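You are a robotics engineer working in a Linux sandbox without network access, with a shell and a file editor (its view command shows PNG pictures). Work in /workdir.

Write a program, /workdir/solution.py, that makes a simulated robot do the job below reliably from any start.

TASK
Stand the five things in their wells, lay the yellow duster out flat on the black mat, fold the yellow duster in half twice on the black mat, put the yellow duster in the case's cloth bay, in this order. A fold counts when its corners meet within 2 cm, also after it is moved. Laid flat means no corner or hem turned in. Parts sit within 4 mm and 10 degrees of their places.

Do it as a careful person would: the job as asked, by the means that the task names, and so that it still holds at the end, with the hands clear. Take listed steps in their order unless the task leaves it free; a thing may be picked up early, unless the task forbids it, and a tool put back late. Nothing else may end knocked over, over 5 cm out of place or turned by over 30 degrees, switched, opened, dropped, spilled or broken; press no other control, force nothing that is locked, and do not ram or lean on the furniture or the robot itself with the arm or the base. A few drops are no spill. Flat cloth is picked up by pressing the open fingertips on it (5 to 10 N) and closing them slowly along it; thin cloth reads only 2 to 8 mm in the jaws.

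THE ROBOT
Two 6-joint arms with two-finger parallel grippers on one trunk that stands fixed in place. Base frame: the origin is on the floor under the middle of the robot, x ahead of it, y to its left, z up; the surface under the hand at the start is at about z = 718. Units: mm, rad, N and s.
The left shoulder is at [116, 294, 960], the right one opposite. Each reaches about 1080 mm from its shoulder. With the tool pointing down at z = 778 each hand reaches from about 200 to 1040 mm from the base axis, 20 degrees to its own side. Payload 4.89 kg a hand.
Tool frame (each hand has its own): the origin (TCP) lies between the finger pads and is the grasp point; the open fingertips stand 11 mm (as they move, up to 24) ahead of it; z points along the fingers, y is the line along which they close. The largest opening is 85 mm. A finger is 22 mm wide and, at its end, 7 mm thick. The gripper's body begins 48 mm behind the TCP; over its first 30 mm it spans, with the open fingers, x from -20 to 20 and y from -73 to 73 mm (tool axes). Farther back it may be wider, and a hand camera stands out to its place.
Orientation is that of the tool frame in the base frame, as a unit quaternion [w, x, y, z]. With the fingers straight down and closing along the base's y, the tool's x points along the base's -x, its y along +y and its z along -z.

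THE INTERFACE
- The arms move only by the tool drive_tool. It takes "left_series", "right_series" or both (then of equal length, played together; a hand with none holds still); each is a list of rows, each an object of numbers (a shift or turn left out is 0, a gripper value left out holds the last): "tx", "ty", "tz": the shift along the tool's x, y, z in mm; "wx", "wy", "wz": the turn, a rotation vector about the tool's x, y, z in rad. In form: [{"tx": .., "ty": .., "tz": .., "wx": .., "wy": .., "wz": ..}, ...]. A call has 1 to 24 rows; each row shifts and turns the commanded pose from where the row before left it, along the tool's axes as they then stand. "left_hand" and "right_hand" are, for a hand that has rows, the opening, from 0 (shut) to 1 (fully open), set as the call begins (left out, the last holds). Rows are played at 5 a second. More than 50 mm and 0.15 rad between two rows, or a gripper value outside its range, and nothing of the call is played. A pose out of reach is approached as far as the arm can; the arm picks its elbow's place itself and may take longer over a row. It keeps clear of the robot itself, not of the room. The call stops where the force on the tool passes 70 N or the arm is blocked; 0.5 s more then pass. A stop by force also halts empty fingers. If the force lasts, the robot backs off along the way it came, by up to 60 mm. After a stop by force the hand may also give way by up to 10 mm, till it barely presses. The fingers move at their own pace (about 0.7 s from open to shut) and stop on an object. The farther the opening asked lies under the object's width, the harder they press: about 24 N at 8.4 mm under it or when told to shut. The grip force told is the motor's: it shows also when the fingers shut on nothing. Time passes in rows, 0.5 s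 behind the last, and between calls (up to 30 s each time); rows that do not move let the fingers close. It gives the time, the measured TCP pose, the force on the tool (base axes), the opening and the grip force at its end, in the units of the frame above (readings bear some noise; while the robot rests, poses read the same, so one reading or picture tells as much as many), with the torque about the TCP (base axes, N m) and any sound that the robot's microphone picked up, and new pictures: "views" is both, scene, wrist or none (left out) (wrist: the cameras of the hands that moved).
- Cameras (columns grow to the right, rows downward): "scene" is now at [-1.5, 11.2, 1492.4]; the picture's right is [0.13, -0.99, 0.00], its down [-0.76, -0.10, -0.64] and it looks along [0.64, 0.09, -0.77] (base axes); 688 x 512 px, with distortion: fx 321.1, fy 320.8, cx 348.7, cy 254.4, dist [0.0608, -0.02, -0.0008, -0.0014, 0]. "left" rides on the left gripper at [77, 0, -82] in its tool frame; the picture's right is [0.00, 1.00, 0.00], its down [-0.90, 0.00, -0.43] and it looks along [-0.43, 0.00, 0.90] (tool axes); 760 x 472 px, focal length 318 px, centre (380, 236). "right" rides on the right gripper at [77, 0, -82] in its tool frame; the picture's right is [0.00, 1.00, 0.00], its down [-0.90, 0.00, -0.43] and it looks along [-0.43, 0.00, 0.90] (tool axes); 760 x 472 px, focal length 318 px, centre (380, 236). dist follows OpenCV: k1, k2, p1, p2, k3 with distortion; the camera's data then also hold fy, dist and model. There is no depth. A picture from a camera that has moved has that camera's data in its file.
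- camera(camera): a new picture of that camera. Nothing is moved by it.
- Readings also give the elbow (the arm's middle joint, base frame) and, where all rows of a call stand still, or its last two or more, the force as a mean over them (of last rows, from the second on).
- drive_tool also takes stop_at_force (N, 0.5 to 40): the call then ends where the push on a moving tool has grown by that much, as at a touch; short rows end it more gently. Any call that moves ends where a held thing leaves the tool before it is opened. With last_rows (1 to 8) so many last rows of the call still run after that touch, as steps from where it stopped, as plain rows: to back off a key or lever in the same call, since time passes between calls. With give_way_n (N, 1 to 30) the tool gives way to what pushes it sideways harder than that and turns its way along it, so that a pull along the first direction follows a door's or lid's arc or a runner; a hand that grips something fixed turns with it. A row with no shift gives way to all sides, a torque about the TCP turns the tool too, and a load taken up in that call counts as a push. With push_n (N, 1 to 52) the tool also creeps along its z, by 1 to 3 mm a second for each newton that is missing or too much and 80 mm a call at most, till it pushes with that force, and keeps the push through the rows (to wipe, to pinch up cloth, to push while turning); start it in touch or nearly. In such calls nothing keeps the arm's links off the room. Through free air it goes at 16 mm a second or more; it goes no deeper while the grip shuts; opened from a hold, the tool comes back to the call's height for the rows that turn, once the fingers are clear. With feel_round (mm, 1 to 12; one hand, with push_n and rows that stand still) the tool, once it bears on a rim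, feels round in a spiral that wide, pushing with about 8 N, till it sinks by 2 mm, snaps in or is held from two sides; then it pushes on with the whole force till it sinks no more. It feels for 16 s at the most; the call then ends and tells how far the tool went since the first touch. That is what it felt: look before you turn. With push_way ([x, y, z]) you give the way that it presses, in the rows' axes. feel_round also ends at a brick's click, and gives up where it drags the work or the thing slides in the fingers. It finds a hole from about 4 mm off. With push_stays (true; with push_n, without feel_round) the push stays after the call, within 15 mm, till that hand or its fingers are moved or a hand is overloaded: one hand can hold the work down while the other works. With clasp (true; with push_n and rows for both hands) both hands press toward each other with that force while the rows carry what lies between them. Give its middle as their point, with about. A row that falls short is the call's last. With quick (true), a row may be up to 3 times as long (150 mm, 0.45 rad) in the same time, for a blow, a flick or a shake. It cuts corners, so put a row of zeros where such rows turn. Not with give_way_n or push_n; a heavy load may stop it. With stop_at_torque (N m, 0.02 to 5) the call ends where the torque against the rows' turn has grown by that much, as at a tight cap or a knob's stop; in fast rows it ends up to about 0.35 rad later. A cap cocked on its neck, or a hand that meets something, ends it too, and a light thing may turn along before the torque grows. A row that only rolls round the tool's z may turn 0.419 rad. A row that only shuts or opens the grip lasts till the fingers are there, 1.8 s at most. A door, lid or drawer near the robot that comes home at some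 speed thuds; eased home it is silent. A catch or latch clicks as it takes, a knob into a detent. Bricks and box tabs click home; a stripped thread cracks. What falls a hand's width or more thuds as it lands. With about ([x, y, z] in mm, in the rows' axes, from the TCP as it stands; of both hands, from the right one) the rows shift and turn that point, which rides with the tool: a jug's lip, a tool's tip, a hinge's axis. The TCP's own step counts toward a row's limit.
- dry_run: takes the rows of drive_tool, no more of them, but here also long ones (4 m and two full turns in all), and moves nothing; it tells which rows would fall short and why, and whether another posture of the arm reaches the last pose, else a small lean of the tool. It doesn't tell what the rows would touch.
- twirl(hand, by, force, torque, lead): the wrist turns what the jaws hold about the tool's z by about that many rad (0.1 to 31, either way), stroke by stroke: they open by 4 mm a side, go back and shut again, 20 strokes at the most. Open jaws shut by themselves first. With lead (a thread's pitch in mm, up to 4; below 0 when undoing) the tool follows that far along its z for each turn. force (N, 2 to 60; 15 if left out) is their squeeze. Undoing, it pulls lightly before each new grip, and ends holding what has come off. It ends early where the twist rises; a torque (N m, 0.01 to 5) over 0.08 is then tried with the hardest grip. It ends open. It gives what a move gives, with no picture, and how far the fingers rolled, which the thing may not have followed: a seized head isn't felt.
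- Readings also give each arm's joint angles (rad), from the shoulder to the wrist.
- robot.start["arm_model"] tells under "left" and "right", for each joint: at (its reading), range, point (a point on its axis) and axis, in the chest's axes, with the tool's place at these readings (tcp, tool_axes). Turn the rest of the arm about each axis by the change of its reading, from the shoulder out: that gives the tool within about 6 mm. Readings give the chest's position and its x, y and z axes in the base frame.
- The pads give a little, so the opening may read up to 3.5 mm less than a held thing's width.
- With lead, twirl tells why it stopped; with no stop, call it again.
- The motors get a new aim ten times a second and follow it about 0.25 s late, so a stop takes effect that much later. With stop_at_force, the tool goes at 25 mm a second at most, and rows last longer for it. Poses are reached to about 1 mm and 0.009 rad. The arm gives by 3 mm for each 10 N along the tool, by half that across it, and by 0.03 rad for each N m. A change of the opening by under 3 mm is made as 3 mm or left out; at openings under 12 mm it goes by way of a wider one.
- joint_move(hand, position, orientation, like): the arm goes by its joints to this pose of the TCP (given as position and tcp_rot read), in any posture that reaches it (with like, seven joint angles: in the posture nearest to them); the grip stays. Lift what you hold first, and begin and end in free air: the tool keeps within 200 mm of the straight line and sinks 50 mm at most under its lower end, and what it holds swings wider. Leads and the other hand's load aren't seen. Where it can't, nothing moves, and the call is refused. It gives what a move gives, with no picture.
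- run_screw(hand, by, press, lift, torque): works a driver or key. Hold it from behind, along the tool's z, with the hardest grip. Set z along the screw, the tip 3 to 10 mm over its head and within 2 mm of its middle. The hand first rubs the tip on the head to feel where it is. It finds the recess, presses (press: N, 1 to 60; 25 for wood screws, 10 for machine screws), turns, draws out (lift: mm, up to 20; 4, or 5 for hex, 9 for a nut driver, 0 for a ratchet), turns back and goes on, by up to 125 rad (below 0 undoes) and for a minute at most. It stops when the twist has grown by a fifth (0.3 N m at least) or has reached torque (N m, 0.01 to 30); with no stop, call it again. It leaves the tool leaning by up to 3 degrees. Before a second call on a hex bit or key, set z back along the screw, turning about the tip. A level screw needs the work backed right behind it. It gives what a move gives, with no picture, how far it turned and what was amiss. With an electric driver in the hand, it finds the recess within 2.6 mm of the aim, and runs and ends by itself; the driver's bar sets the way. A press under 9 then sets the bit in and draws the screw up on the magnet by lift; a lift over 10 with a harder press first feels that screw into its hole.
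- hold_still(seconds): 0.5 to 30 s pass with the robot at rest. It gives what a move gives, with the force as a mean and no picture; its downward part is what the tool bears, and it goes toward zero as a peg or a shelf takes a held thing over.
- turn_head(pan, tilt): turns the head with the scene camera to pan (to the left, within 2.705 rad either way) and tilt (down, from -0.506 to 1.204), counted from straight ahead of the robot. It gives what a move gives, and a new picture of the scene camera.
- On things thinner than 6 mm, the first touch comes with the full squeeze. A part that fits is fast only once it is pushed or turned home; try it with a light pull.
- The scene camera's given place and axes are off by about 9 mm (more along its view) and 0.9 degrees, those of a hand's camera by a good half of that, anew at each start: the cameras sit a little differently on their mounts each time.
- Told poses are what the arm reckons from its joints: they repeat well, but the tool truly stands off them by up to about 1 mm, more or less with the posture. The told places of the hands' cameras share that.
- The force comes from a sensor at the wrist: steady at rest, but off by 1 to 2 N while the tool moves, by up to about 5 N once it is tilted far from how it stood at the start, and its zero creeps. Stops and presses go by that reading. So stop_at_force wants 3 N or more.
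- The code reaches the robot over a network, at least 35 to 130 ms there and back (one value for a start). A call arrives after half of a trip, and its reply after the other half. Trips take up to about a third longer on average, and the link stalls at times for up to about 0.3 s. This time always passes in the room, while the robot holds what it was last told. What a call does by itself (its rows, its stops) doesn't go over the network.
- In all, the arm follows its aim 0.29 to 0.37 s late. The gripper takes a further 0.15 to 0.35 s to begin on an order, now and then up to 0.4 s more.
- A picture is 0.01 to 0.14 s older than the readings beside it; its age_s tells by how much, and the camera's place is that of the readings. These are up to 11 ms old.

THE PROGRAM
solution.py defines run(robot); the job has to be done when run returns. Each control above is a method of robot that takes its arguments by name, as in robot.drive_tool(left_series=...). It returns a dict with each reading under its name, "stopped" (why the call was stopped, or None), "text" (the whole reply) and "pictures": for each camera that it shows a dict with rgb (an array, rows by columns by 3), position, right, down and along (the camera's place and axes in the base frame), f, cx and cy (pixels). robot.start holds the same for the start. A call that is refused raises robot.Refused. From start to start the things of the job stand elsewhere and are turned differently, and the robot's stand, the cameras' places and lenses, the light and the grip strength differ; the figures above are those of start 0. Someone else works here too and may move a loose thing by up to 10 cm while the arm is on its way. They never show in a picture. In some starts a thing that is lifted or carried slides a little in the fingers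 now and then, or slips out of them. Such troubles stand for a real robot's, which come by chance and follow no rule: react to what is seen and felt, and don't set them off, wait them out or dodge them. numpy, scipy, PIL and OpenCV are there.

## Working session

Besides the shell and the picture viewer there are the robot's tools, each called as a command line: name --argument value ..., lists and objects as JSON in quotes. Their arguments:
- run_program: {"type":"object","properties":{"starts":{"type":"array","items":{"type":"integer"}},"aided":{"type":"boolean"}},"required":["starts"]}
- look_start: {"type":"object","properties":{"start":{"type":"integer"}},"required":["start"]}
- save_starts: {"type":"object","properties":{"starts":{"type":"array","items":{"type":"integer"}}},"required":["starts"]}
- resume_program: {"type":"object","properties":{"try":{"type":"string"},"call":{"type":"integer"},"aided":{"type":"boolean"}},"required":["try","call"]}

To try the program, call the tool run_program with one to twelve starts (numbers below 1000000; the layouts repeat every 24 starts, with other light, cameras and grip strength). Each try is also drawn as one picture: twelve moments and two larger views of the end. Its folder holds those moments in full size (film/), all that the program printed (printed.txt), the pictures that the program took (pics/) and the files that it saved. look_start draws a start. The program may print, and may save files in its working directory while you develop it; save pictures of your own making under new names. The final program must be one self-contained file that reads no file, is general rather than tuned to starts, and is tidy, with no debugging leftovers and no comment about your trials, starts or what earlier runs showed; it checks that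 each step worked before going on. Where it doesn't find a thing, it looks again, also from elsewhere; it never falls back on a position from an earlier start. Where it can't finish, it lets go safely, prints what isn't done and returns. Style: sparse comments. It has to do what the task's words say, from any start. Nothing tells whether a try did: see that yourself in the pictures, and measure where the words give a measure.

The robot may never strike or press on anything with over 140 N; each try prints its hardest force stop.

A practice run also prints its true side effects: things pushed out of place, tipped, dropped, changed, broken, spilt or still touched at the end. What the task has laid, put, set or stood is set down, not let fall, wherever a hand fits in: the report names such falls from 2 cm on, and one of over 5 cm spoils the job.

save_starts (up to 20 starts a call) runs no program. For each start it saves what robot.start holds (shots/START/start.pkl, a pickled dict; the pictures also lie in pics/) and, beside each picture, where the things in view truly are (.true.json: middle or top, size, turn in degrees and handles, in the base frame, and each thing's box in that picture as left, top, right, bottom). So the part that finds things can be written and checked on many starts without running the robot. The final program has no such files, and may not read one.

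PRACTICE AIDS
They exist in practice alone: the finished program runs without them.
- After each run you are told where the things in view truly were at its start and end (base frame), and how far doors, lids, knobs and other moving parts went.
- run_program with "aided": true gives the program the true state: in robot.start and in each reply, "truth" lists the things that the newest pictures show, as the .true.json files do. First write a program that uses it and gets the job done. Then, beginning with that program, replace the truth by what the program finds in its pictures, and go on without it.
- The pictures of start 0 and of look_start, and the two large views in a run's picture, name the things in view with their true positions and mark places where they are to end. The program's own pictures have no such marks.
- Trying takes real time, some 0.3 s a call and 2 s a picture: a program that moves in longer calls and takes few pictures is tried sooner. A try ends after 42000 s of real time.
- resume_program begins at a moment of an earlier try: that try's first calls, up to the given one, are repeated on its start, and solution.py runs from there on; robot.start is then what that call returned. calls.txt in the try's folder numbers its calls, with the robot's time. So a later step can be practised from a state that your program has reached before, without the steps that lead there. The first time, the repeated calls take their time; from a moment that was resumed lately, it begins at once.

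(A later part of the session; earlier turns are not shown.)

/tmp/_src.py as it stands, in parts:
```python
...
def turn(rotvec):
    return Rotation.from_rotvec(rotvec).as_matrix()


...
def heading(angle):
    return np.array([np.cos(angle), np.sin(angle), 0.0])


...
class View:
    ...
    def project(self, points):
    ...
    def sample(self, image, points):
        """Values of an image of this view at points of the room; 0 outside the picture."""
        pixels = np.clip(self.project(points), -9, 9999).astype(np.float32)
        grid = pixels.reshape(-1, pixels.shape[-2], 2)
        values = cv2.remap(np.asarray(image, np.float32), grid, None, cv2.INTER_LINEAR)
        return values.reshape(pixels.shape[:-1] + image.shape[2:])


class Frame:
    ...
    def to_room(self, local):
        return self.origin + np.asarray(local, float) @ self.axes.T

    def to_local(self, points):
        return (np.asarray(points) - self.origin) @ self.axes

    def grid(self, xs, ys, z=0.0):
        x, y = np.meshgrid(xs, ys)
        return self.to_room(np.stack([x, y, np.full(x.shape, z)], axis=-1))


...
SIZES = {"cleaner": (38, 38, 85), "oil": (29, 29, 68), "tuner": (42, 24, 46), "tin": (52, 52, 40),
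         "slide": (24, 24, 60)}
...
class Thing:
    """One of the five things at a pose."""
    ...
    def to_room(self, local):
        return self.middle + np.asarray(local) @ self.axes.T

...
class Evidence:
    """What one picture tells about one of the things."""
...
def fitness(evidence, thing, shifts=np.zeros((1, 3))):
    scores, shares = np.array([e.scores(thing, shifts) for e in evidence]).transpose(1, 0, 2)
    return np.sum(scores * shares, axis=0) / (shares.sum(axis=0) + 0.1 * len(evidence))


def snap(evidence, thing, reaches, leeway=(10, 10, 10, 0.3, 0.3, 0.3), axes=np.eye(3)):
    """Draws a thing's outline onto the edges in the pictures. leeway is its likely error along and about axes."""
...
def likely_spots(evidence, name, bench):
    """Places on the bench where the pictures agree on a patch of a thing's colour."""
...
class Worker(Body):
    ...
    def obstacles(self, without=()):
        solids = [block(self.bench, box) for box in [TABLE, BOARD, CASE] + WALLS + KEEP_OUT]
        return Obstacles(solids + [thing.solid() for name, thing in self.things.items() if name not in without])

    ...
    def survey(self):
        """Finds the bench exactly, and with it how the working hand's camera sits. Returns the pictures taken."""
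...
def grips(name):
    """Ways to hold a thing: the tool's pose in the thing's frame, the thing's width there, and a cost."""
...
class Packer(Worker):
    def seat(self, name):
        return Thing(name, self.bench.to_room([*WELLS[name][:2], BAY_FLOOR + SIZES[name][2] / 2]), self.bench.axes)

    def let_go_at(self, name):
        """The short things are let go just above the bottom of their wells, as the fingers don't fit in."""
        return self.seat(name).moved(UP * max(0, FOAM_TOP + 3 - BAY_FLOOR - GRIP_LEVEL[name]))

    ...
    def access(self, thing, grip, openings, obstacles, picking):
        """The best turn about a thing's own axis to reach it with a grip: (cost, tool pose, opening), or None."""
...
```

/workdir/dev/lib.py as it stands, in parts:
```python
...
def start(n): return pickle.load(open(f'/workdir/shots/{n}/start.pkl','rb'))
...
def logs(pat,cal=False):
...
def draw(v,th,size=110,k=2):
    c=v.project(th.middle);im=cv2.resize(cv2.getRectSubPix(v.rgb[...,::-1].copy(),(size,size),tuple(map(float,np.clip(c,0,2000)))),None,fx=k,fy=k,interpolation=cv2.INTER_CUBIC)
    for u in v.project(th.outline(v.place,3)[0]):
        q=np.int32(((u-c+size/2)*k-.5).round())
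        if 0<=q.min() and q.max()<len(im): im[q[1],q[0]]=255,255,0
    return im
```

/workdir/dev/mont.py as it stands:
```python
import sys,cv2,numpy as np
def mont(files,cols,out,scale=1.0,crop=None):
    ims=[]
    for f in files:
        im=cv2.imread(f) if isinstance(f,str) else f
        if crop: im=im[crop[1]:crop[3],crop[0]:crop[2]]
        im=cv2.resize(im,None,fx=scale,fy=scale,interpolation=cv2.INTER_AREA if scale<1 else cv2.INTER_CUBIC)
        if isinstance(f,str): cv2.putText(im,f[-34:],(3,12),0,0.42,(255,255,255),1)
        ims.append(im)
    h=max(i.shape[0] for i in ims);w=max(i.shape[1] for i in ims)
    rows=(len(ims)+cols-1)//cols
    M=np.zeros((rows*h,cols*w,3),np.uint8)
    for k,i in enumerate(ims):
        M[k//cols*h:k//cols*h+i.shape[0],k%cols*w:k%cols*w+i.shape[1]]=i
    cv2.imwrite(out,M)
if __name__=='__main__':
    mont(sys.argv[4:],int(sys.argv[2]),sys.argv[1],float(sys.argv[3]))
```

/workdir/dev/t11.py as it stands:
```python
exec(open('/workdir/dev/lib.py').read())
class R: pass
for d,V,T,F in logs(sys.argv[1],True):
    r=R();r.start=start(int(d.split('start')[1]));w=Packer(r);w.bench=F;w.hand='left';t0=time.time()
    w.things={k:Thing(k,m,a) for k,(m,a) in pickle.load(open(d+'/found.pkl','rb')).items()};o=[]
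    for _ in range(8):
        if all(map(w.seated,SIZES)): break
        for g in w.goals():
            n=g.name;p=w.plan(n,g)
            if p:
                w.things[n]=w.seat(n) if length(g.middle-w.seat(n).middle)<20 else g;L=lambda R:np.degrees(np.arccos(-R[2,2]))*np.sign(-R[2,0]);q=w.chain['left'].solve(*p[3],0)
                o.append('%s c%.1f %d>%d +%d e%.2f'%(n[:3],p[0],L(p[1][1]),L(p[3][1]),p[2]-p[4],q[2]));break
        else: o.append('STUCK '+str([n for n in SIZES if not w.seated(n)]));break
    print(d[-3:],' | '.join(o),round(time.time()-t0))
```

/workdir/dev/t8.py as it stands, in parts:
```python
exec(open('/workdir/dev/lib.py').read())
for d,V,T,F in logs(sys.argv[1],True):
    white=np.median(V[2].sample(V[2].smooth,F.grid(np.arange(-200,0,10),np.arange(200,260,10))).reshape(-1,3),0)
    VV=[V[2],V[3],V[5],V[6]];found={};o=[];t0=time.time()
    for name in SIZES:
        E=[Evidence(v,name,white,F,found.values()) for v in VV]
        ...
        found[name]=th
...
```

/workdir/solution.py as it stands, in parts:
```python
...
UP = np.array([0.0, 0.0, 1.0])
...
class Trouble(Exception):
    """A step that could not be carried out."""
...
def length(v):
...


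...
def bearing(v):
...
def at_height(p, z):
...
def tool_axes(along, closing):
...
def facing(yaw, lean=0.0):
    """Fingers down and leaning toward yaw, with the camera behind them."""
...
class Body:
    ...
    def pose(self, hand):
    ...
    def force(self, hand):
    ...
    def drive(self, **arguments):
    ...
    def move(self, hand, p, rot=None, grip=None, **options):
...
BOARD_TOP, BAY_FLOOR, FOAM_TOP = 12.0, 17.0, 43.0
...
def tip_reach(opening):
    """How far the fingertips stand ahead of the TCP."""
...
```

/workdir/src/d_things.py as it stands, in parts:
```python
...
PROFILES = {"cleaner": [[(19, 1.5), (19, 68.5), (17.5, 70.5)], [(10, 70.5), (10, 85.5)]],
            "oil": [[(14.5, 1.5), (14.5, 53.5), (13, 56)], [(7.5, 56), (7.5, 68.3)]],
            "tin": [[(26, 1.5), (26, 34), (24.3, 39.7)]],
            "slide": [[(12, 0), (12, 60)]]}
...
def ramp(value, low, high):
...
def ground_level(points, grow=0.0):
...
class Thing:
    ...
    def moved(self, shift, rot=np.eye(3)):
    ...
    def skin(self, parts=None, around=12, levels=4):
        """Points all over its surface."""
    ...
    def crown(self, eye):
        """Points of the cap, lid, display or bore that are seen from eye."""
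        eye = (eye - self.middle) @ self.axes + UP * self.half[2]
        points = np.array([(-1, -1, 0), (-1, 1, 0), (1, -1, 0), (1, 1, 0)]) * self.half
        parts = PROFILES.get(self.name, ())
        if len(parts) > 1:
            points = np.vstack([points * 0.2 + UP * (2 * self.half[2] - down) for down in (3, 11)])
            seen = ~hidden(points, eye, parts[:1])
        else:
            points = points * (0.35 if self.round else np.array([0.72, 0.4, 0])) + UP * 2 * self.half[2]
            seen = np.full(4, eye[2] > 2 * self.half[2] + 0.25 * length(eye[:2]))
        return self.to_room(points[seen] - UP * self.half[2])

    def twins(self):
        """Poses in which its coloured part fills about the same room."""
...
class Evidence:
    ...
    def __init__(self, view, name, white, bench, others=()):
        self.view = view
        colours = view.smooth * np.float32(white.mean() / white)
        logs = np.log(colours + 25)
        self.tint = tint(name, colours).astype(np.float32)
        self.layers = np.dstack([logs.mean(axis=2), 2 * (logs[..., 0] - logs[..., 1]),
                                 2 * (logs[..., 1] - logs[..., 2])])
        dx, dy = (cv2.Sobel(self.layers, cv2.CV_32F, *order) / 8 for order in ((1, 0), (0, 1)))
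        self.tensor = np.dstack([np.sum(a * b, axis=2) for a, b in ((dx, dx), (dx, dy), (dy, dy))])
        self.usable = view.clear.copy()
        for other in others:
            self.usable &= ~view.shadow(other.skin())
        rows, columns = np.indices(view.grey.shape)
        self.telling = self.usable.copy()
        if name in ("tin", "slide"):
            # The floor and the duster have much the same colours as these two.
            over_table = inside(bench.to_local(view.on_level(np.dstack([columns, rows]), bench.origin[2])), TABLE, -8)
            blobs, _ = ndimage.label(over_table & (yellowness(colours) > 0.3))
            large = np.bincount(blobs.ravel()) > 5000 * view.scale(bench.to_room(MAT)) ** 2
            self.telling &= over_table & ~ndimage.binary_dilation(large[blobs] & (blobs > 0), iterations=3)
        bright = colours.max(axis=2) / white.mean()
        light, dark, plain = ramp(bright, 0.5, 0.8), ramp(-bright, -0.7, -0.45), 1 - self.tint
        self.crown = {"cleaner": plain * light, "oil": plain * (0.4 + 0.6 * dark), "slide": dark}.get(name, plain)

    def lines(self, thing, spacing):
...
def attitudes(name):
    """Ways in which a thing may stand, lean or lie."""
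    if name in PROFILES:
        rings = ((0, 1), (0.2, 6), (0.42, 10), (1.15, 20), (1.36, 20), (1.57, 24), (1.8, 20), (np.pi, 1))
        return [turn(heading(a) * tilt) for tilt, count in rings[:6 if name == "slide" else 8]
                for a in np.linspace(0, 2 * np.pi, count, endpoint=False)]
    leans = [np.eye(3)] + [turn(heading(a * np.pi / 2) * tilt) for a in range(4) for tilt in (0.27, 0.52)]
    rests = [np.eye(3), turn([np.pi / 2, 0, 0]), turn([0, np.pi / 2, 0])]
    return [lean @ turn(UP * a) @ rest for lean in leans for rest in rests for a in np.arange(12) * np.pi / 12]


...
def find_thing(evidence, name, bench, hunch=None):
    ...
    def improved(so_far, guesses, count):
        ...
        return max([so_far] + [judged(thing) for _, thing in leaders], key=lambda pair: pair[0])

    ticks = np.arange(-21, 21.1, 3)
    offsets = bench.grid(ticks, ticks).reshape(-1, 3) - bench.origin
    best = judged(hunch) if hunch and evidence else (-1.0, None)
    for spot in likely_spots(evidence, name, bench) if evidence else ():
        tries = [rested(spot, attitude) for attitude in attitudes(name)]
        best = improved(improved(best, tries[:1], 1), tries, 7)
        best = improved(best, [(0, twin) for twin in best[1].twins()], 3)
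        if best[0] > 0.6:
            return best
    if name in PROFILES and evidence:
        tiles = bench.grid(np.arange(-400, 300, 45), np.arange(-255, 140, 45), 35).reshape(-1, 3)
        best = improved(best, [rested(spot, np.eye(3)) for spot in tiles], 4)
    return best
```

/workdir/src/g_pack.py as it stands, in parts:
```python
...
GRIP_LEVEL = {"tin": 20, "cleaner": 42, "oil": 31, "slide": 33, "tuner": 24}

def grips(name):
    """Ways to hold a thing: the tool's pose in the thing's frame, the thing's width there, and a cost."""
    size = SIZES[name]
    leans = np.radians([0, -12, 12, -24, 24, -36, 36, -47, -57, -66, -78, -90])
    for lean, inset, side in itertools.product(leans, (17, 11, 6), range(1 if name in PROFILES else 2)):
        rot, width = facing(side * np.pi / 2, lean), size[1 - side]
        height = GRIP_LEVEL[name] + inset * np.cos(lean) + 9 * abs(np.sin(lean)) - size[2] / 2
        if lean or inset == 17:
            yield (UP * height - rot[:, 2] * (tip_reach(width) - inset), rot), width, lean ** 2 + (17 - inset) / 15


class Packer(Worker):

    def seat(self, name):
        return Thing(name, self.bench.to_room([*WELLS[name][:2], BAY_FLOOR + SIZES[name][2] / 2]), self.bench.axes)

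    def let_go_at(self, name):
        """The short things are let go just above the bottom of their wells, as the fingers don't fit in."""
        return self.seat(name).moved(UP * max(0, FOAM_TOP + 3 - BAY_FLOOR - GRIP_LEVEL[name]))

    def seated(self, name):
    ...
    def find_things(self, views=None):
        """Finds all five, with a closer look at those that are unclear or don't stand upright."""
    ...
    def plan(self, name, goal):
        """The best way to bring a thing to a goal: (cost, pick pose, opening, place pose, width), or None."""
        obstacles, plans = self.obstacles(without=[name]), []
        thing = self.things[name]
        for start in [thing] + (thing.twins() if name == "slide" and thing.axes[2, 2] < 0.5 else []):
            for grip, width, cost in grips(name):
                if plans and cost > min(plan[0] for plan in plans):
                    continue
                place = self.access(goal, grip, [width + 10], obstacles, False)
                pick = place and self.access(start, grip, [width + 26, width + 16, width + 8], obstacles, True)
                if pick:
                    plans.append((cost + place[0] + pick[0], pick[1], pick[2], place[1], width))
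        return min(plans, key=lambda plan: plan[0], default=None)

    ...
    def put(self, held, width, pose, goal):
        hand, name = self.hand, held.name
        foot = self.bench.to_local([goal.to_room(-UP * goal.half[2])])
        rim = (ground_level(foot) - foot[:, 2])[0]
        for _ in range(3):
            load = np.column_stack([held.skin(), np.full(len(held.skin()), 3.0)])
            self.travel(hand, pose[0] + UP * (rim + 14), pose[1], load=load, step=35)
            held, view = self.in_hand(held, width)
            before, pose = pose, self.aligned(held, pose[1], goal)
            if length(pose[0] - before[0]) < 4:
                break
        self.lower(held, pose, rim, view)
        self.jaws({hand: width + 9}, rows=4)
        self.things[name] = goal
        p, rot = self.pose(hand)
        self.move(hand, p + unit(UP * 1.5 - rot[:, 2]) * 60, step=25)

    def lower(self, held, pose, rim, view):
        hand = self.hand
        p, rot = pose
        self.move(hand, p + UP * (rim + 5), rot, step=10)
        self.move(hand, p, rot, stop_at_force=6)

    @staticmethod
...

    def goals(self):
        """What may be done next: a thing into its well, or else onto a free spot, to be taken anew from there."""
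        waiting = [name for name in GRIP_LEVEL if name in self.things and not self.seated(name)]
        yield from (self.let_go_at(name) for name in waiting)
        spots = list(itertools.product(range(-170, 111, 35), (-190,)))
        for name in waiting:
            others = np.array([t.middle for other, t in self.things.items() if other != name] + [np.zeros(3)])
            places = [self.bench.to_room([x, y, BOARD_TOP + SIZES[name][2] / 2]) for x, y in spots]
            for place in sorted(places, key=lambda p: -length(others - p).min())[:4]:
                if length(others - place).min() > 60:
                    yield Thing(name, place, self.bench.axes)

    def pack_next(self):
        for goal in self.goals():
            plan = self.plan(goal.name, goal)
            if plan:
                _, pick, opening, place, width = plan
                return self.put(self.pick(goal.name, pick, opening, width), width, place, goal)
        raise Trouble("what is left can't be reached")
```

View /workdir/dev/m1.png

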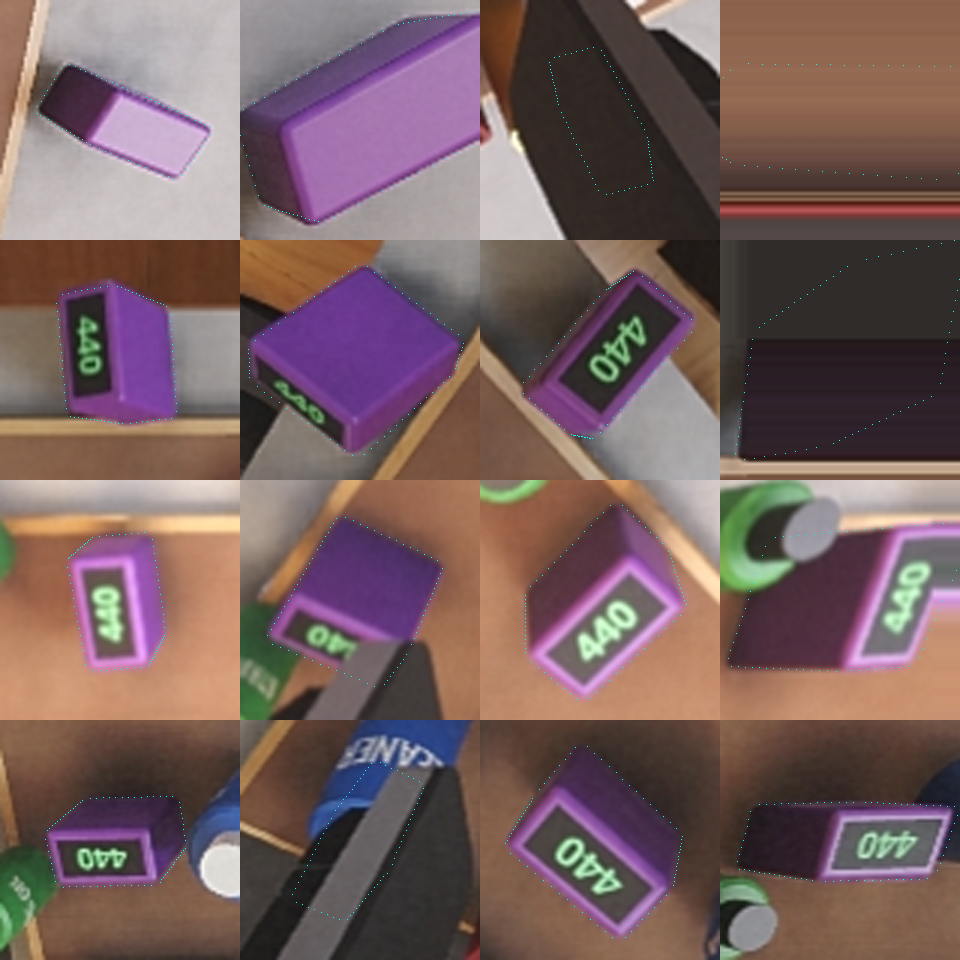

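```bash
cd /workdir && python - <<'E'
s=open('src/d_things.py').read()
s=s.replace('''np.array([0.72, 0.4, 0]))''','''np.array([0.25, 0.1, 0]))''')
s=s.replace('''        self.crown = {"cleaner": plain * light, "oil": plain * (0.4 + 0.6 * dark), "slide": dark}.get(name, plain)
''','''        digits = ramp(cv2.blur(logs[..., 1] - logs[..., 0], (5, 5)), -0.05, 0.05)
        self.crown = {"cleaner": plain * light, "oil": plain * (0.4 + 0.6 * dark), "slide": dark, "tin": plain,
                      "tuner": 2 * digits - 0.5}[name]
''')
open('src/d_things.py','w').write(s)
E
python dev/t8.py '019_start2*'
```

```text
rt2 cle 0.74  0.3 t0/0 | oil 0.72  0.8 t0/0 | tun 0.80  1.2 t1/0 | tin 0.58  0.4 t22/22 | sli 0.61  1.3 t0/0 16
t21 cle 0.73  1.2 t0/0 | oil 0.75  1.5 t0/0 | tun 0.63  0.9 t89/90 | tin 0.64  2.5 t19/20 | sli 0.69  2.7 t0/0 11
t22 cle 0.75  0.9 t0/0 | oil 0.60  1.5 t89/90 | tun 0.78  0.4 t1/0 | tin 0.64  0.6 t1/0 | sli 0.64  0.7 t0/0 10
t23 cle 0.77  0.5 t0/0 | oil 0.78  0.7 t0/0 | tun 0.54  6.7 t14/29 | tin 0.62  1.9 t1/0 | sli 0.62  1.0 t0/0 16
```

look_start --start 22

```text
time_s: 0.0
left_position: [308.6, 726.3, 1037.5]
left_tcp_rot: [0.0, 0.0, 1.0, 0.0]
left_force: [0.0, 0.0, 0.0]
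left_ft_torque: [0.0, 0.0, 0.0]
left_width: 85.3
left_grip_force: 0.0
left_joint angles: [-1.236, -0.264, 0.0, 2.066, 1.805, 1.571, -1.236]
left_elbow: [30.1, 313.1, 1370.1]
right_position: [611.5, -18.7, 979.4]
right_tcp_rot: [0.0, 0.0, 1.0, 0.0]
right_force: [0.0, 0.0, 0.0]
right_ft_torque: [0.0, 0.0, 0.0]
right_width: 85.3
right_grip_force: 0.1
right_joint angles: [0.431, 0.476, 0.0, 1.396, 1.873, 1.571, 0.433]
right_elbow: [234.1, -332.0, 1337.8]
chest position: [-0.1, 0.1, 960.1]
chest axes: [[1.0, -0.0003, 0.0], [0.0003, 1.0, 0.0], [0.0, 0.0, 1.0]]
head pan, tilt: [0.18, 0.885]
pictures: runs/020_start22/pics/000_scene.png, runs/020_start22/pics/000_right.png, runs/020_start22/pics/000_left.png
```

```bash
cd /workdir && cat > dev/t9.py <<'E'
exec(open('/workdir/dev/lib.py').read())
ims=[]
for d,V,T,F in logs('019_start23',True):
    white=np.median(V[2].sample(V[2].smooth,F.grid(np.arange(-200,0,10),np.arange(200,260,10))).reshape(-1,3),0)
    E=[Evidence(V[i],'tuner',white,F) for i in (2,3,5,6)]
    print([F.to_local(s) for s in likely_spots(E,'tuner',F)],F.to_local(T['pocket tuner']['centre']))
    m,a=pickle.load(open(d+'/found.pkl','rb'))['tuner'];t=Thing('tuner',m,a)
    ims+=[draw(V[i],t,80,3) for i in (2,3,5)]
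    for k in range(3):
        t=snap(E,t,(6,4,3,2,1));print(fitness(E,t),F.to_local(t.middle),(F.axes.T@t.axes).round(2).tolist())
    ims+=[draw(V[i],t,80,3) for i in (2,3,5)]
mont(ims,3,'/workdir/dev/m1.png')
E
python dev/t9.py
```

```text
[array([ -36., -254.,   30.]), array([ -84., -258.,   75.]), array([   0., -282.,   15.]), array([ -40., -130.,   75.])] [ -31.81 -263.08   29.74]
[0.58] [ -28.47 -262.57   26.24] [[-0.05, -0.98, 0.17], [0.96, -0.09, -0.25], [0.26, 0.15, 0.95]]
[0.63] [ -29.38 -262.59   27.57] [[-0.07, -0.97, 0.23], [0.96, -0.13, -0.25], [0.27, 0.21, 0.94]]
[0.73] [ -31.31 -262.53   29.27] [[-0.06, -0.94, 0.35], [0.96, -0.15, -0.25], [0.29, 0.32, 0.9]]
```

View /workdir/dev/m1.png

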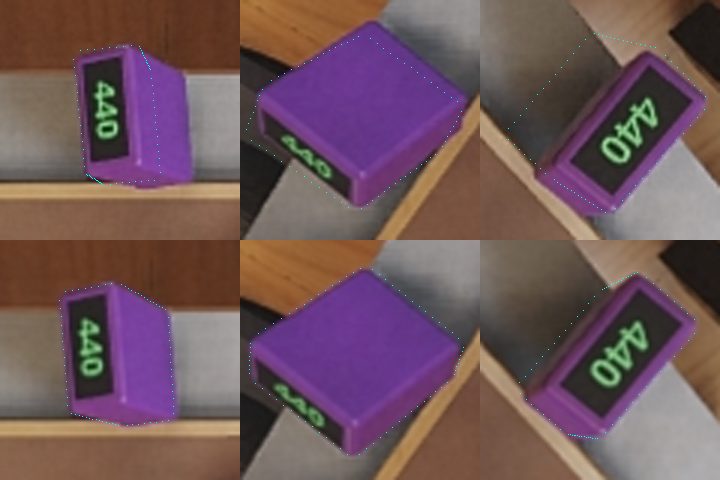

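```bash
cd /workdir && python - <<'E'
s=open('src/d_things.py').read()
s=s.replace('''[turn(heading(a * np.pi / 2) * tilt) for a in range(4) for tilt in (0.27, 0.52)]''','''[turn(heading(a * np.pi / 4) * tilt) for a in range(8) for tilt in (0.27, 0.52)]''')
s=s.replace('''        best = improved(best, [(0, twin) for twin in best[1].twins()], 3)
''','''        for _ in range(3):
            best = improved(best, [best] + [(0, twin) for twin in best[1].twins()], 4)
''')
open('src/d_things.py','w').write(s)
E
python dev/t8.py '019_start2[0-9]' & python dev/t8.py '019_start1[0-9]'; wait; python dev/t11.py '019_start2[0-9]'
```

```text
t21 cle 0.73  1.2 t0/0 | oil 0.75  1.5 t0/0 | tun 0.64  0.9 t89/90 | tin 0.64  2.8 t20/20 | sli 0.69  2.7 t0/0 14
t22 cle 0.75  1.0 t0/0 | oil 0.60  1.5 t89/90 | tun 0.79  0.4 t1/0 | tin 0.64  0.6 t1/0 | sli 0.65  0.7 t0/0 12
t23 cle 0.77  0.5 t0/0 | oil 0.78  0.7 t0/0 | tun 0.82  1.1 t28/29 | tin 0.62  1.9 t1/0 | sli 0.62  1.0 t0/0 16
t10 cle 0.80  0.6 t0/0 | oil 0.77  1.2 t0/0 | tun 0.82  1.1 t1/0 | tin 0.63  0.9 t0/0 | sli 0.61  1.1 t91/91 15
t11 cle 0.75  1.1 t0/0 | oil 0.70  1.3 t65/66 | tun 0.84  0.8 t0/0 | tin 0.62  1.4 t1/0 | sli 0.62  2.1 t0/0 10
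t14 cle 0.75  1.5 t89/90 | oil 0.80  0.2 t0/0 | tun 0.83  0.9 t1/0 | tin 0.51  0.8 t14/17 | sli 0.74  0.5 t0/0 18
t16 cle 0.74  1.0 t0/0 | oil 0.69  1.0 t0/0 | tun 0.61  3.9 t8/0 | tin 0.62  1.5 t17/17 | sli 0.68  1.3 t0/0 16
t19 cle 0.60  1.2 t0/0 | oil 0.72  1.3 t0/0 | tun 0.84  1.5 t0/0 | tin 0.63  1.4 t1/0 | sli 0.75  1.5 t0/0 21
t21 tin c1.4 -12>11 +26 e0.61 | cle c0.7 23>23 +26 e0.50 | oil c0.8 12>11 +26 e0.52 | sli c0.6 0>0 +26 e0.59 | STUCK ['tuner'] 3
t22 tin c1.6 24>23 +26 e0.71 | cle c1.1 35>35 +26 e0.60 | sli c0.8 12>11 +26 e0.79 | tun c1.4 13>11 +26 e0.80 | STUCK ['oil'] 15
t23 tin c1.4 12>11 +26 e0.67 | cle c0.7 24>23 +26 e0.60 | oil c0.8 11>11 +26 e0.64 | sli c0.6 0>0 +26 e0.68 | tun c1.5 20>-11 +26 e0.51 3
```

View /workdir/runs/020_start22/pics/000_scene.png

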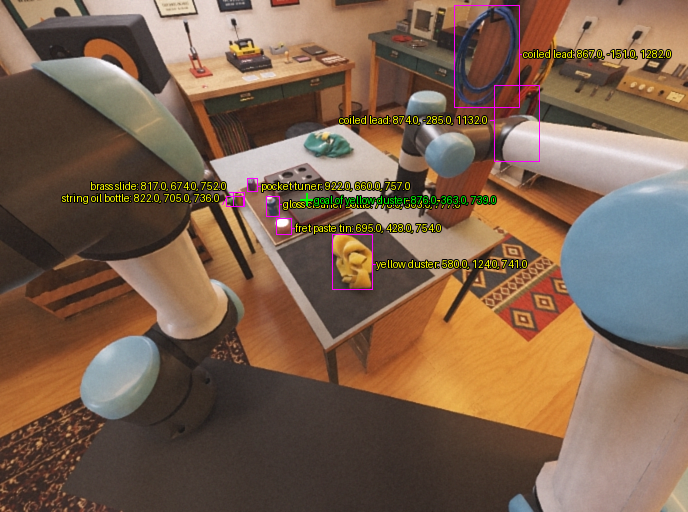

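```bash
cd /workdir && cat > dev/t12.py <<'E'
exec(open('/workdir/dev/lib.py').read())
class R: pass
for d,V,T,F in logs('019_start2[12]',True):
    r=R();r.start=start(int(d.split('start')[1]));w=Packer(r);w.bench=F;w.hand='left';t0=time.time()
    w.things={k:Thing(k,m,a) for k,(m,a) in pickle.load(open(d+'/found.pkl','rb')).items()}
    n='tuner' if d[-1]=='1' else 'oil'
    for k in SIZES:
        if k!=n: w.things[k]=w.seat(k)
    t=w.things[n];print(F.to_local(t.middle),F.axes.T@t.axes[:,2],F.to_local(w.chain['left'].base))
    ob=w.obstacles([n])
    for g,width,c in grips(n):
        lean=np.degrees(np.arccos(-g[1][2,2]))
        if lean<40 or width>40: continue
        pk=w.access(t,g,[width+26,width+16,width+8],ob,True)
        pl=[w.access(Thing(n,F.to_room([x,y,12+SIZES[n][2]/2]),F.axes),g,[width+10],ob,False) for x,y in ((-100,-190),(100,-190),(-100,-215),(110,-215))]+[w.access(w.let_go_at(n),g,[width+10],ob,False)]
        print(round(lean),round(c,2),pk and round(pk[0],2),[p and round(p[0],2) for p in pl])
E
python dev/t12.py | sed 's/np.float64//g'
```

```text
[-313.3  -142.97   19.79] [-0.92  0.39  0.01] [ 455.93 -666.19  237.86]
47 0.67 None [(0.57), (0.46), (0.46), (0.46), (1.83)]
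47 1.07 None [(0.57), (0.46), (0.49), (0.46), (1.83)]
47 1.41 None [(0.57), (0.46), (0.52), (0.46), (1.83)]
57 0.99 None [(0.81), (0.59), (0.77), (0.59), None]
57 1.39 None [(0.82), (0.59), (0.77), (0.59), None]
57 1.72 None [(0.82), (0.59), (0.78), (0.59), None]
66 1.33 None [(1.46), (0.73), (1.36), (0.73), None]
66 1.73 None [(1.34), (0.73), (1.26), (0.73), None]
66 2.06 None [(1.31), (0.73), (1.26), (0.73), None]
78 1.85 None [None, (1.17), None, (1.03), None]
78 2.25 None [None, (1.17), None, (1.03), None]
78 2.59 None [None, (1.17), None, (1.03), None]
90 2.47 None [None, None, None, None, None]
90 2.87 None [None, None, None, None, None]
90 3.2 None [None, None, None, None, None]
[-203.55 -278.99   14.79] [ 0.17 -0.99  0.  ] [ 537.52 -617.09  238.29]
47 0.67 None [(0.46), (0.41), (0.44), (0.41), (1.09)]
47 1.07 None [(0.45), (0.42), (0.44), (0.41), (1.09)]
47 1.41 None [(0.45), (0.42), (0.44), (0.41), (1.09)]
57 0.99 None [(0.69), (0.56), (0.69), (0.55), (1.28)]
57 1.39 None [(0.69), (0.56), (0.69), (0.55), (1.28)]
57 1.72 None [(0.69), (0.56), (0.69), (0.55), (1.28)]
66 1.33 None [(0.93), (0.7), (0.99), (0.7), None]
66 1.73 None [(0.93), (0.7), (1.0), (0.7), (3.41)]
66 2.06 None [(0.94), (0.7), (1.01), (0.7), (3.19)]
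78 1.85 None [(1.57), (0.95), (1.6), (0.94), None]
78 2.25 None [(1.57), (0.95), (1.6), (0.95), None]
78 2.59 None [(1.58), (0.95), (1.61), (0.95), None]
90 2.47 None [None, (2.35), None, (1.97), None]
90 2.87 None [None, (2.24), None, (1.91), None]
90 3.2 None [None, (2.17), None, (1.87), None]
```

```bash
cd /workdir && cat > dev/t9.py <<'E'
exec(open('/workdir/dev/lib.py').read())
ims=[]
for d,V,T,F in logs('019_start22',True):
    m,a=pickle.load(open(d+'/found.pkl','rb'))['oil'];t=Thing('oil',m,a)
    for i in (2,3,5):
        v=V[i];im=v.rgb[...,::-1].copy()
        P=np.int32(v.project(F.to_room([(-400,-298,48),(-215,-298,48),(-215,-400,48)])).round())
        cv2.polylines(im,[P],False,(0,255,255),1)
        c=v.project(t.middle);ims.append(cv2.resize(cv2.getRectSubPix(im,(240,240),tuple(map(float,c))),None,fx=1.6,fy=1.6))
mont(ims,3,'/workdir/dev/m1.png')
E
python dev/t9.py
```

```text
(no output)
```

View /workdir/dev/m1.png

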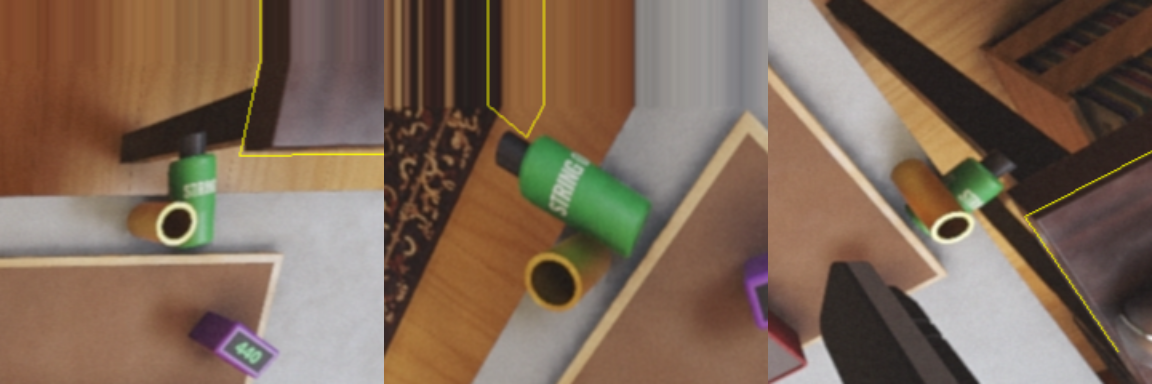

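```bash
cd /workdir && python - <<'E'
s=open('src/g_pack.py').read()
s=s.replace('''def grips(name):
    """Ways to hold a thing: the tool's pose in the thing's frame, the thing's width there, and a cost."""
''','''def grips_from_above(name):
    """Ways to hold a thing to stand it up: the tool's pose in the thing's frame, the width held, and a cost."""
''')
s=s.replace('''class Packer(Worker):
''','''def grips_from_beside(name):
    size = SIZES[name]
    leans, sides = np.radians([0, -15, 15, -30, 30]), range(0, 4, 4 if name in PROFILES else 1)
    for lean, way, height, side in itertools.product(leans, (-1, 1), (-5, -15, 8), sides):
        rot, width = facing(side * np.pi / 2, way * np.pi / 2 + lean), size[1 - side % 2]
        yield (UP * height - rot[:, 2] * (tip_reach(width) - 8), rot), width, lean ** 2 + abs(height + 5) / 15


class Packer(Worker):
''')
s=s.replace("in grips(name):","in grips_from_above(name) if goal.axes[2, 2] > 0.5 else grips_from_beside(name):")
s=s.replace('''        foot = self.bench.to_local([goal.to_room(-UP * goal.half[2])])
        rim = (ground_level(foot) - foot[:, 2])[0]
''','''        skin = self.bench.to_local(goal.skin())
        rim = (ground_level(skin) - skin[:, 2]).max()
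''')
s=s.replace('''        self.things[name] = goal
        p, rot = self.pose(hand)
''','''        self.things[name] = self.seat(name) if rim > 5 else goal
        p, rot = self.pose(hand)
''')
s=s.replace('''        self.move(hand, p + UP * (rim + 5), rot, step=10)
        self.move(hand, p, rot, stop_at_force=6)
''','''        self.move(hand, p + UP * (rim + 4), rot, step=10)
        self.move(hand, p, rot, step=2, stop_at_force=4)
        if self.pose(hand)[0][2] > p[2] + 6 and rim > 5:
            self.drive(**{hand + "_series": [{"tx": 0.0}]}, push_n=8, feel_round=5, push_way=(-rot[2]).tolist())
''')
i=s.index("    def goals(self)")
s=s[:i]+'''    def goals(self):
        """What may be done next: a thing into its well, or else onto a free spot, to be taken anew from there."""
        waiting = [name for name in GRIP_LEVEL if name in self.things and not self.seated(name)]
        yield from (self.let_go_at(name) for name in waiting)
        for lying, name in itertools.product((False, True), waiting):
            others = np.array([t.middle for other, t in self.things.items() if other != name] + [np.zeros(3)])
            places = [self.bench.to_room([x, -185, BOARD_TOP]) for x in range(-130, 81, 35)]
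            for place in sorted(places, key=lambda p: -length(others - p).min())[:4]:
                axes, now = self.bench.axes, self.things[name].axes
                if lying and abs(now[2, 2]) < 0.7:
                    axes = turn(UP * (bearing(self.chain[self.hand].base - place) - bearing(now[:, 2]))) @ now
                    axes = tool_axes(at_height(axes[:, 2], 0), axes[:, 1])
                if length(others - place).min() > 70:
                    yield Thing(name, place - UP * Thing(name, 0 * UP, axes).skin(around=36)[:, 2].min(), axes)

    def pack_next(self):
        for goal in self.goals():
            plan = self.plan(goal.name, goal)
            if plan:
                _, pick, opening, place, width = plan
                self.put(self.pick(goal.name, pick, opening, width), width, place, goal)
                return self.seated(goal.name)
        raise Trouble("what is left can't be reached")

    def pack(self, views):
        for _ in range(10):
            self.find_things(views)
            views = None
            if all(map(self.seated, SIZES)):
                return
            try:
                while self.pack_next() and not all(map(self.seated, SIZES)):
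                    pass
            except Trouble as trouble:
                print(f"Looking again: {trouble}.")
        raise Trouble("not in its well: " + ", ".join(name for name in SIZES if not self.seated(name)))
'''
open('src/g_pack.py','w').write(s)
s=open('src/d_things.py').read()
print(s.count('1.5),'))
E
cat > src/x_trace.py <<'E'


import pickle,time,traceback
NAMES={'cleaner':'gloss cleaner bottle','oil':'string oil bottle','tuner':'pocket tuner','tin':'fret paste tin','slide':'brass slide'}
def r1(v): return np.round(np.asarray(v,float),1).tolist()
def r0(v): return np.round(np.asarray(v,float)).astype(int).tolist()
class Rec:
    def __init__(s,r): s.r=r;s.log=[];s.T={};s.n=0;s.f=open('trace.txt','w');s.t0=time.time()
    def __getattr__(s,k): return getattr(s.r,k)
    def say(s,*a): print(s.n,'t%.0f/%.0f'%(s.w.reading['time_s'],time.time()-s.t0),*a,file=s.f,flush=True)
    def camera(s,**k):
        r=s.r.camera(**k);s.n+=1;s.log.append({**s.w.reading,**r,'n':s.n})
        for t in r.get('truth',[]): s.T[t['name']]=t
        return r
    def drive_tool(s,**k):
        r=s.r.drive_tool(**k);s.n+=1
        if r['stopped'] or 'feel_round' in k: s.say('   STOP',(r['stopped'] or r['text'])[:200],r['left_force'],r['right_force'])
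        return r
    def save(s):
        w=s.w;pickle.dump(dict(log=s.log,mount=w.mount,bench=(w.bench.origin,w.bench.yaw),white=w.white,hand=w.hand,start={k:v for k,v in s.r.start.items()}),open('log2.pkl','wb'))
def trace(w,name,after):
    f=getattr(w,name)
    def g(*a,**k):
        try: r=f(*a,**k)
        except Trouble as e: w.robot.say('TROUBLE in',name,e);raise
        after(r,*a);return r
    setattr(w,name,g)
def trace_pack(w):
    R=w.robot
    def err(t): return r1((t.middle-R.T[NAMES[t.name]]['centre'])@w.bench.axes) if NAMES[t.name] in R.T else ''
    trace(w,'find_things',lambda r,*a:[R.say('found',n,r0(w.bench.to_local(t.middle)),'tilt',r0(np.degrees(np.arccos(t.axes[2,2]))),'err',err(t),w.seated(n)) for n,t in w.things.items()])
    trace(w,'pick',lambda r,n,pose,o,wd:R.say('picked',n,'lean',r0(np.degrees(np.arccos(-pose[1][2,2]))),'open',o,w.width(w.hand),'held',r1(r.middle),r1(np.degrees(r.axes[:2,2]))))
    trace(w,'in_hand',lambda r,*a:R.say('in_hand',r1(r[0].middle),r1(np.degrees(r[0].axes[:2,2])),'err',err(r[0].moved(*r[1].tool)),R.T.get(NAMES[r[0].name],{}).get('tilt')))
    trace(w,'lower',lambda r,held,pose,*a:R.say('lowered',r1((w.pose(w.hand)[0]-pose[0])@w.bench.axes),w.force(w.hand)))
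E
cat > src/x_pack.py <<'E'
def run(robot):
    robot=Rec(robot);w=robot.w=Packer(robot);trace_pack(w)
    try: w.pack(w.survey())
    except Exception: print(traceback.format_exc()[-600:])
    robot.say('end');robot.save()
E
cat > dev/b.sh <<'E'
#!/bin/bash
cd /workdir; cat src/[a-w]_*.py > solution.py; [ $# -gt 0 ] && cat src/x_trace.py >> solution.py; for x in "$@"; do cat src/x_$x.py >> solution.py; done; python -m py_compile solution.py
E
chmod +x dev/b.sh; sed -i 's/for _ in range(10):\n            self.find_things/X/' src/g_pack.py; python dev/t11.py '019_start2[12]'; dev/b.sh pack; sed -i '0,/for _ in range(10):/s//for _ in range(2):/' solution.py
```

```text
3
t21 tin c1.4 -12>11 +26 e0.61 | cle c0.7 23>23 +26 e0.50 | oil c0.8 12>11 +26 e0.52 | sli c0.6 0>0 +26 e0.59 | tun c1.1 15>15 +26 e1.58 | tun c3.0 -66>23 +26 e1.12 3
t22 tin c1.6 24>23 +26 e0.71 | cle c1.1 35>35 +26 e0.60 | sli c0.8 12>11 +26 e0.79 | tun c1.4 13>11 +26 e0.80 | oil c1.2 -10>0 +26 e1.76 | oil c3.4 43>-46 +26 e1.02 16
```

run_program --starts '[0,5,7]' --aided true

```text
start 0: the program ran to its end; ended at 246 s after 97 calls; force stops 0; side effects: none; picture: runs/021_start0/film.png
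truly, at the start (base frame, mm): brass slide middle [732.0, 296.0, 760.0], turned -53.0 degrees; fret paste tin middle [839.0, 545.0, 750.0], turned -25.0 degrees; pocket tuner middle [684.0, 355.0, 753.0], turned -10.0 degrees; gloss cleaner bottle middle [836.0, 437.0, 772.0], turned -57.0 degrees; string oil bottle middle [755.0, 453.0, 764.0], turned 154.0 degrees; yellow duster middle [658.0, 19.0, 735.0], its own corners [[586.0, -24.0, 719.0], [665.0, 39.0, 719.0], [799.0, 54.0, 719.0], [643.0, -82.0, 719.0]], 31% lying open; case's cloth bay top [895.0, 266.0, 735.0], turned -131.0 degrees
truly, at the end (base frame, mm): brass slide middle [980.0, 381.0, 772.0], turned -7.0 degrees; fret paste tin middle [1026.0, 435.0, 762.0], turned 22.0 degrees; pocket tuner middle [956.0, 455.0, 765.0], turned -131.0 degrees; gloss cleaner bottle middle [1085.0, 385.0, 784.0], turned -76.0 degrees; string oil bottle middle [1040.0, 333.0, 776.0], turned 130.0 degrees; yellow duster middle [658.0, 19.0, 735.0], its own corners [[586.0, -24.0, 719.0], [665.0, 39.0, 719.0], [799.0, 54.0, 719.0], [643.0, -82.0, 719.0]], 31% lying open; black mat top [631.0, 11.0, 718.0], turned 49.0 degrees; case's cloth bay top [893.0, 264.0, 735.0], turned -131.0 degrees; care case middle [939.0, 317.0, 746.0], turned -131.0 degrees; care case job board middle [897.0, 357.0, 724.0], turned -131.0 degrees
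truly, parts that move: cassette winder crank turns from 0 (shut) to 360 (open) degrees: -0 at the start, -0 to -0 on the way, -0 at the end
Looking again: something has been moved.
Traceback (most recent call last):
  File "solution.py", line 1214, in run
    try: w.pack(w.survey())
         ~~~~~~^^^^^^^^^^^^
  File "solution.py", line 1177, in pack
    raise Trouble("not in its well: " + ", ".join(name for name in SIZES if not self.seated(name)))
<run_path>.Trouble: not in its well:

start 5: the program ran to its end; ended at 423 s after 181 calls; force stops 0; side effects: care oil is still touched; picture: runs/021_start5/film.png
truly, at the start (base frame, mm): brass slide middle [828.0, 479.0, 746.0], turned 26.0 degrees; fret paste tin middle [807.0, 389.0, 748.0], turned 176.0 degrees; pocket tuner middle [641.0, 182.0, 751.0], turned -132.0 degrees; gloss cleaner bottle middle [675.0, 233.0, 770.0], turned -123.0 degrees; string oil bottle middle [623.0, 127.0, 762.0], turned -153.0 degrees; yellow duster middle [626.0, -118.0, 735.0], its own corners [[565.0, -161.0, 717.0], [635.0, -106.0, 717.0], [752.0, -70.0, 717.0], [596.0, -171.0, 728.0]], 27% lying open; black mat top [556.0, -129.0, 716.0], turned 47.0 degrees; case's cloth bay top [831.0, 114.0, 733.0], turned -133.0 degrees; coiled lead middle [848.0, -534.0, 1126.0], turned -43.0 degrees; care case job board middle [836.0, 204.0, 722.0], turned -133.0 degrees
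truly, at the end (base frame, mm): brass slide middle [920.0, 225.0, 770.0], turned 69.0 degrees; fret paste tin middle [969.0, 278.0, 760.0], turned 170.0 degrees; pocket tuner middle [899.0, 301.0, 763.0], turned -133.0 degrees; gloss cleaner bottle middle [1026.0, 225.0, 782.0], turned -166.0 degrees; string oil bottle middle [983.0, 176.0, 790.0], turned -101.0 degrees; yellow duster middle [626.0, -118.0, 735.0], its own corners [[565.0, -161.0, 717.0], [635.0, -106.0, 717.0], [752.0, -70.0, 717.0], [596.0, -171.0, 728.0]], 27% lying open; black mat top [556.0, -129.0, 716.0], turned 47.0 degrees; case's cloth bay top [829.0, 113.0, 733.0], turned -133.0 degrees; care case middle [877.0, 163.0, 744.0], turned -133.0 degrees; care case job board middle [837.0, 204.0, 722.0], turned -133.0 degrees; teal t-shirt middle [1318.0, 179.0, 742.0], its own corners (two of the hem, then the upper outer ends) [[1359.0, 69.0, 717.0], [1356.0, 203.0, 718.0], [1333.0, 182.0, 722.0], [1288.0, 85.0, 717.0]], the middle of its top edge [1280.0, 236.0, 720.0], 22% lying open; coiled lead middle [848.0, -534.0, 1126.0], turned -43.0 degrees; coiled lead middle [837.0, -401.0, 1276.0], turned -133.0 degrees
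truly, parts that move: cassette winder crank turns from 0 (shut) to 360 (open) degrees: -0 at the start, -0 to -0 on the way, -0 at the end
Looking again: there is no free way for the left hand.
Traceback (most recent call last):
  File "solution.py", line 1214, in run
    try: w.pack(w.survey())
         ~~~~~~^^^^^^^^^^^^
  File "solution.py", line 1177, in pack
    raise Trouble("not in its well: " + ", ".join(name for name in SIZES if not self.seated(name)))
<run_path>.Trouble: not in its well: oil, tuner, tin, slide

start 7: the program ran to its end; ended at 341 s after 141 calls; force stops 0; side effects: none; picture: runs/021_start7/film.png
truly, at the start (base frame, mm): brass slide middle [944.0, 596.0, 756.0], turned -49.0 degrees; fret paste tin middle [898.0, 520.0, 758.0], turned -7.0 degrees; pocket tuner middle [983.0, 537.0, 749.0], turned -78.0 degrees; gloss cleaner bottle middle [744.0, 409.0, 780.0], turned 110.0 degrees; string oil bottle middle [711.0, 250.0, 772.0], turned -127.0 degrees; yellow duster middle [624.0, 10.0, 743.0], its own corners [[560.0, -54.0, 727.0], [627.0, 29.0, 727.0], [729.0, 54.0, 727.0], [630.0, -83.0, 727.0]], 29% lying open; black mat top [593.0, -24.0, 726.0], turned 45.0 degrees; case's cloth bay top [876.0, 209.0, 743.0], turned -135.0 degrees
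truly, at the end (base frame, mm): brass slide middle [968.0, 322.0, 780.0], turned -130.0 degrees; fret paste tin middle [1019.0, 371.0, 770.0], turned 37.0 degrees; pocket tuner middle [950.0, 397.0, 773.0], turned -135.0 degrees; gloss cleaner bottle middle [1074.0, 318.0, 792.0], turned 80.0 degrees; string oil bottle middle [1025.0, 269.0, 784.0], turned -84.0 degrees; yellow duster middle [624.0, 10.0, 743.0], its own corners [[560.0, -54.0, 727.0], [627.0, 29.0, 727.0], [729.0, 54.0, 727.0], [630.0, -83.0, 727.0]], 29% lying open; black mat top [593.0, -24.0, 726.0], turned 45.0 degrees; case's cloth bay top [874.0, 211.0, 743.0], turned -135.0 degrees; care case middle [923.0, 260.0, 754.0], turned -135.0 degrees; care case job board middle [885.0, 300.0, 732.0], turned -135.0 degrees; coiled lead middle [869.0, -439.0, 1136.0], turned -45.0 degrees
truly, parts that move: cassette winder crank turns from 0 (shut) to 360 (open) degrees: -0 at the start, -0 to -0 on the way, -0 at the end
Looking again: the oil slipped from the fingers.
Traceback (most recent call last):
  File "solution.py", line 1214, in run
    try: w.pack(w.survey())
         ~~~~~~^^^^^^^^^^^^
  File "solution.py", line 1177, in pack
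    raise Trouble("not in its well: " + ", ".join(name for name in SIZES if not self.seated(name)))
<run_path>.Trouble: not in its well:
```

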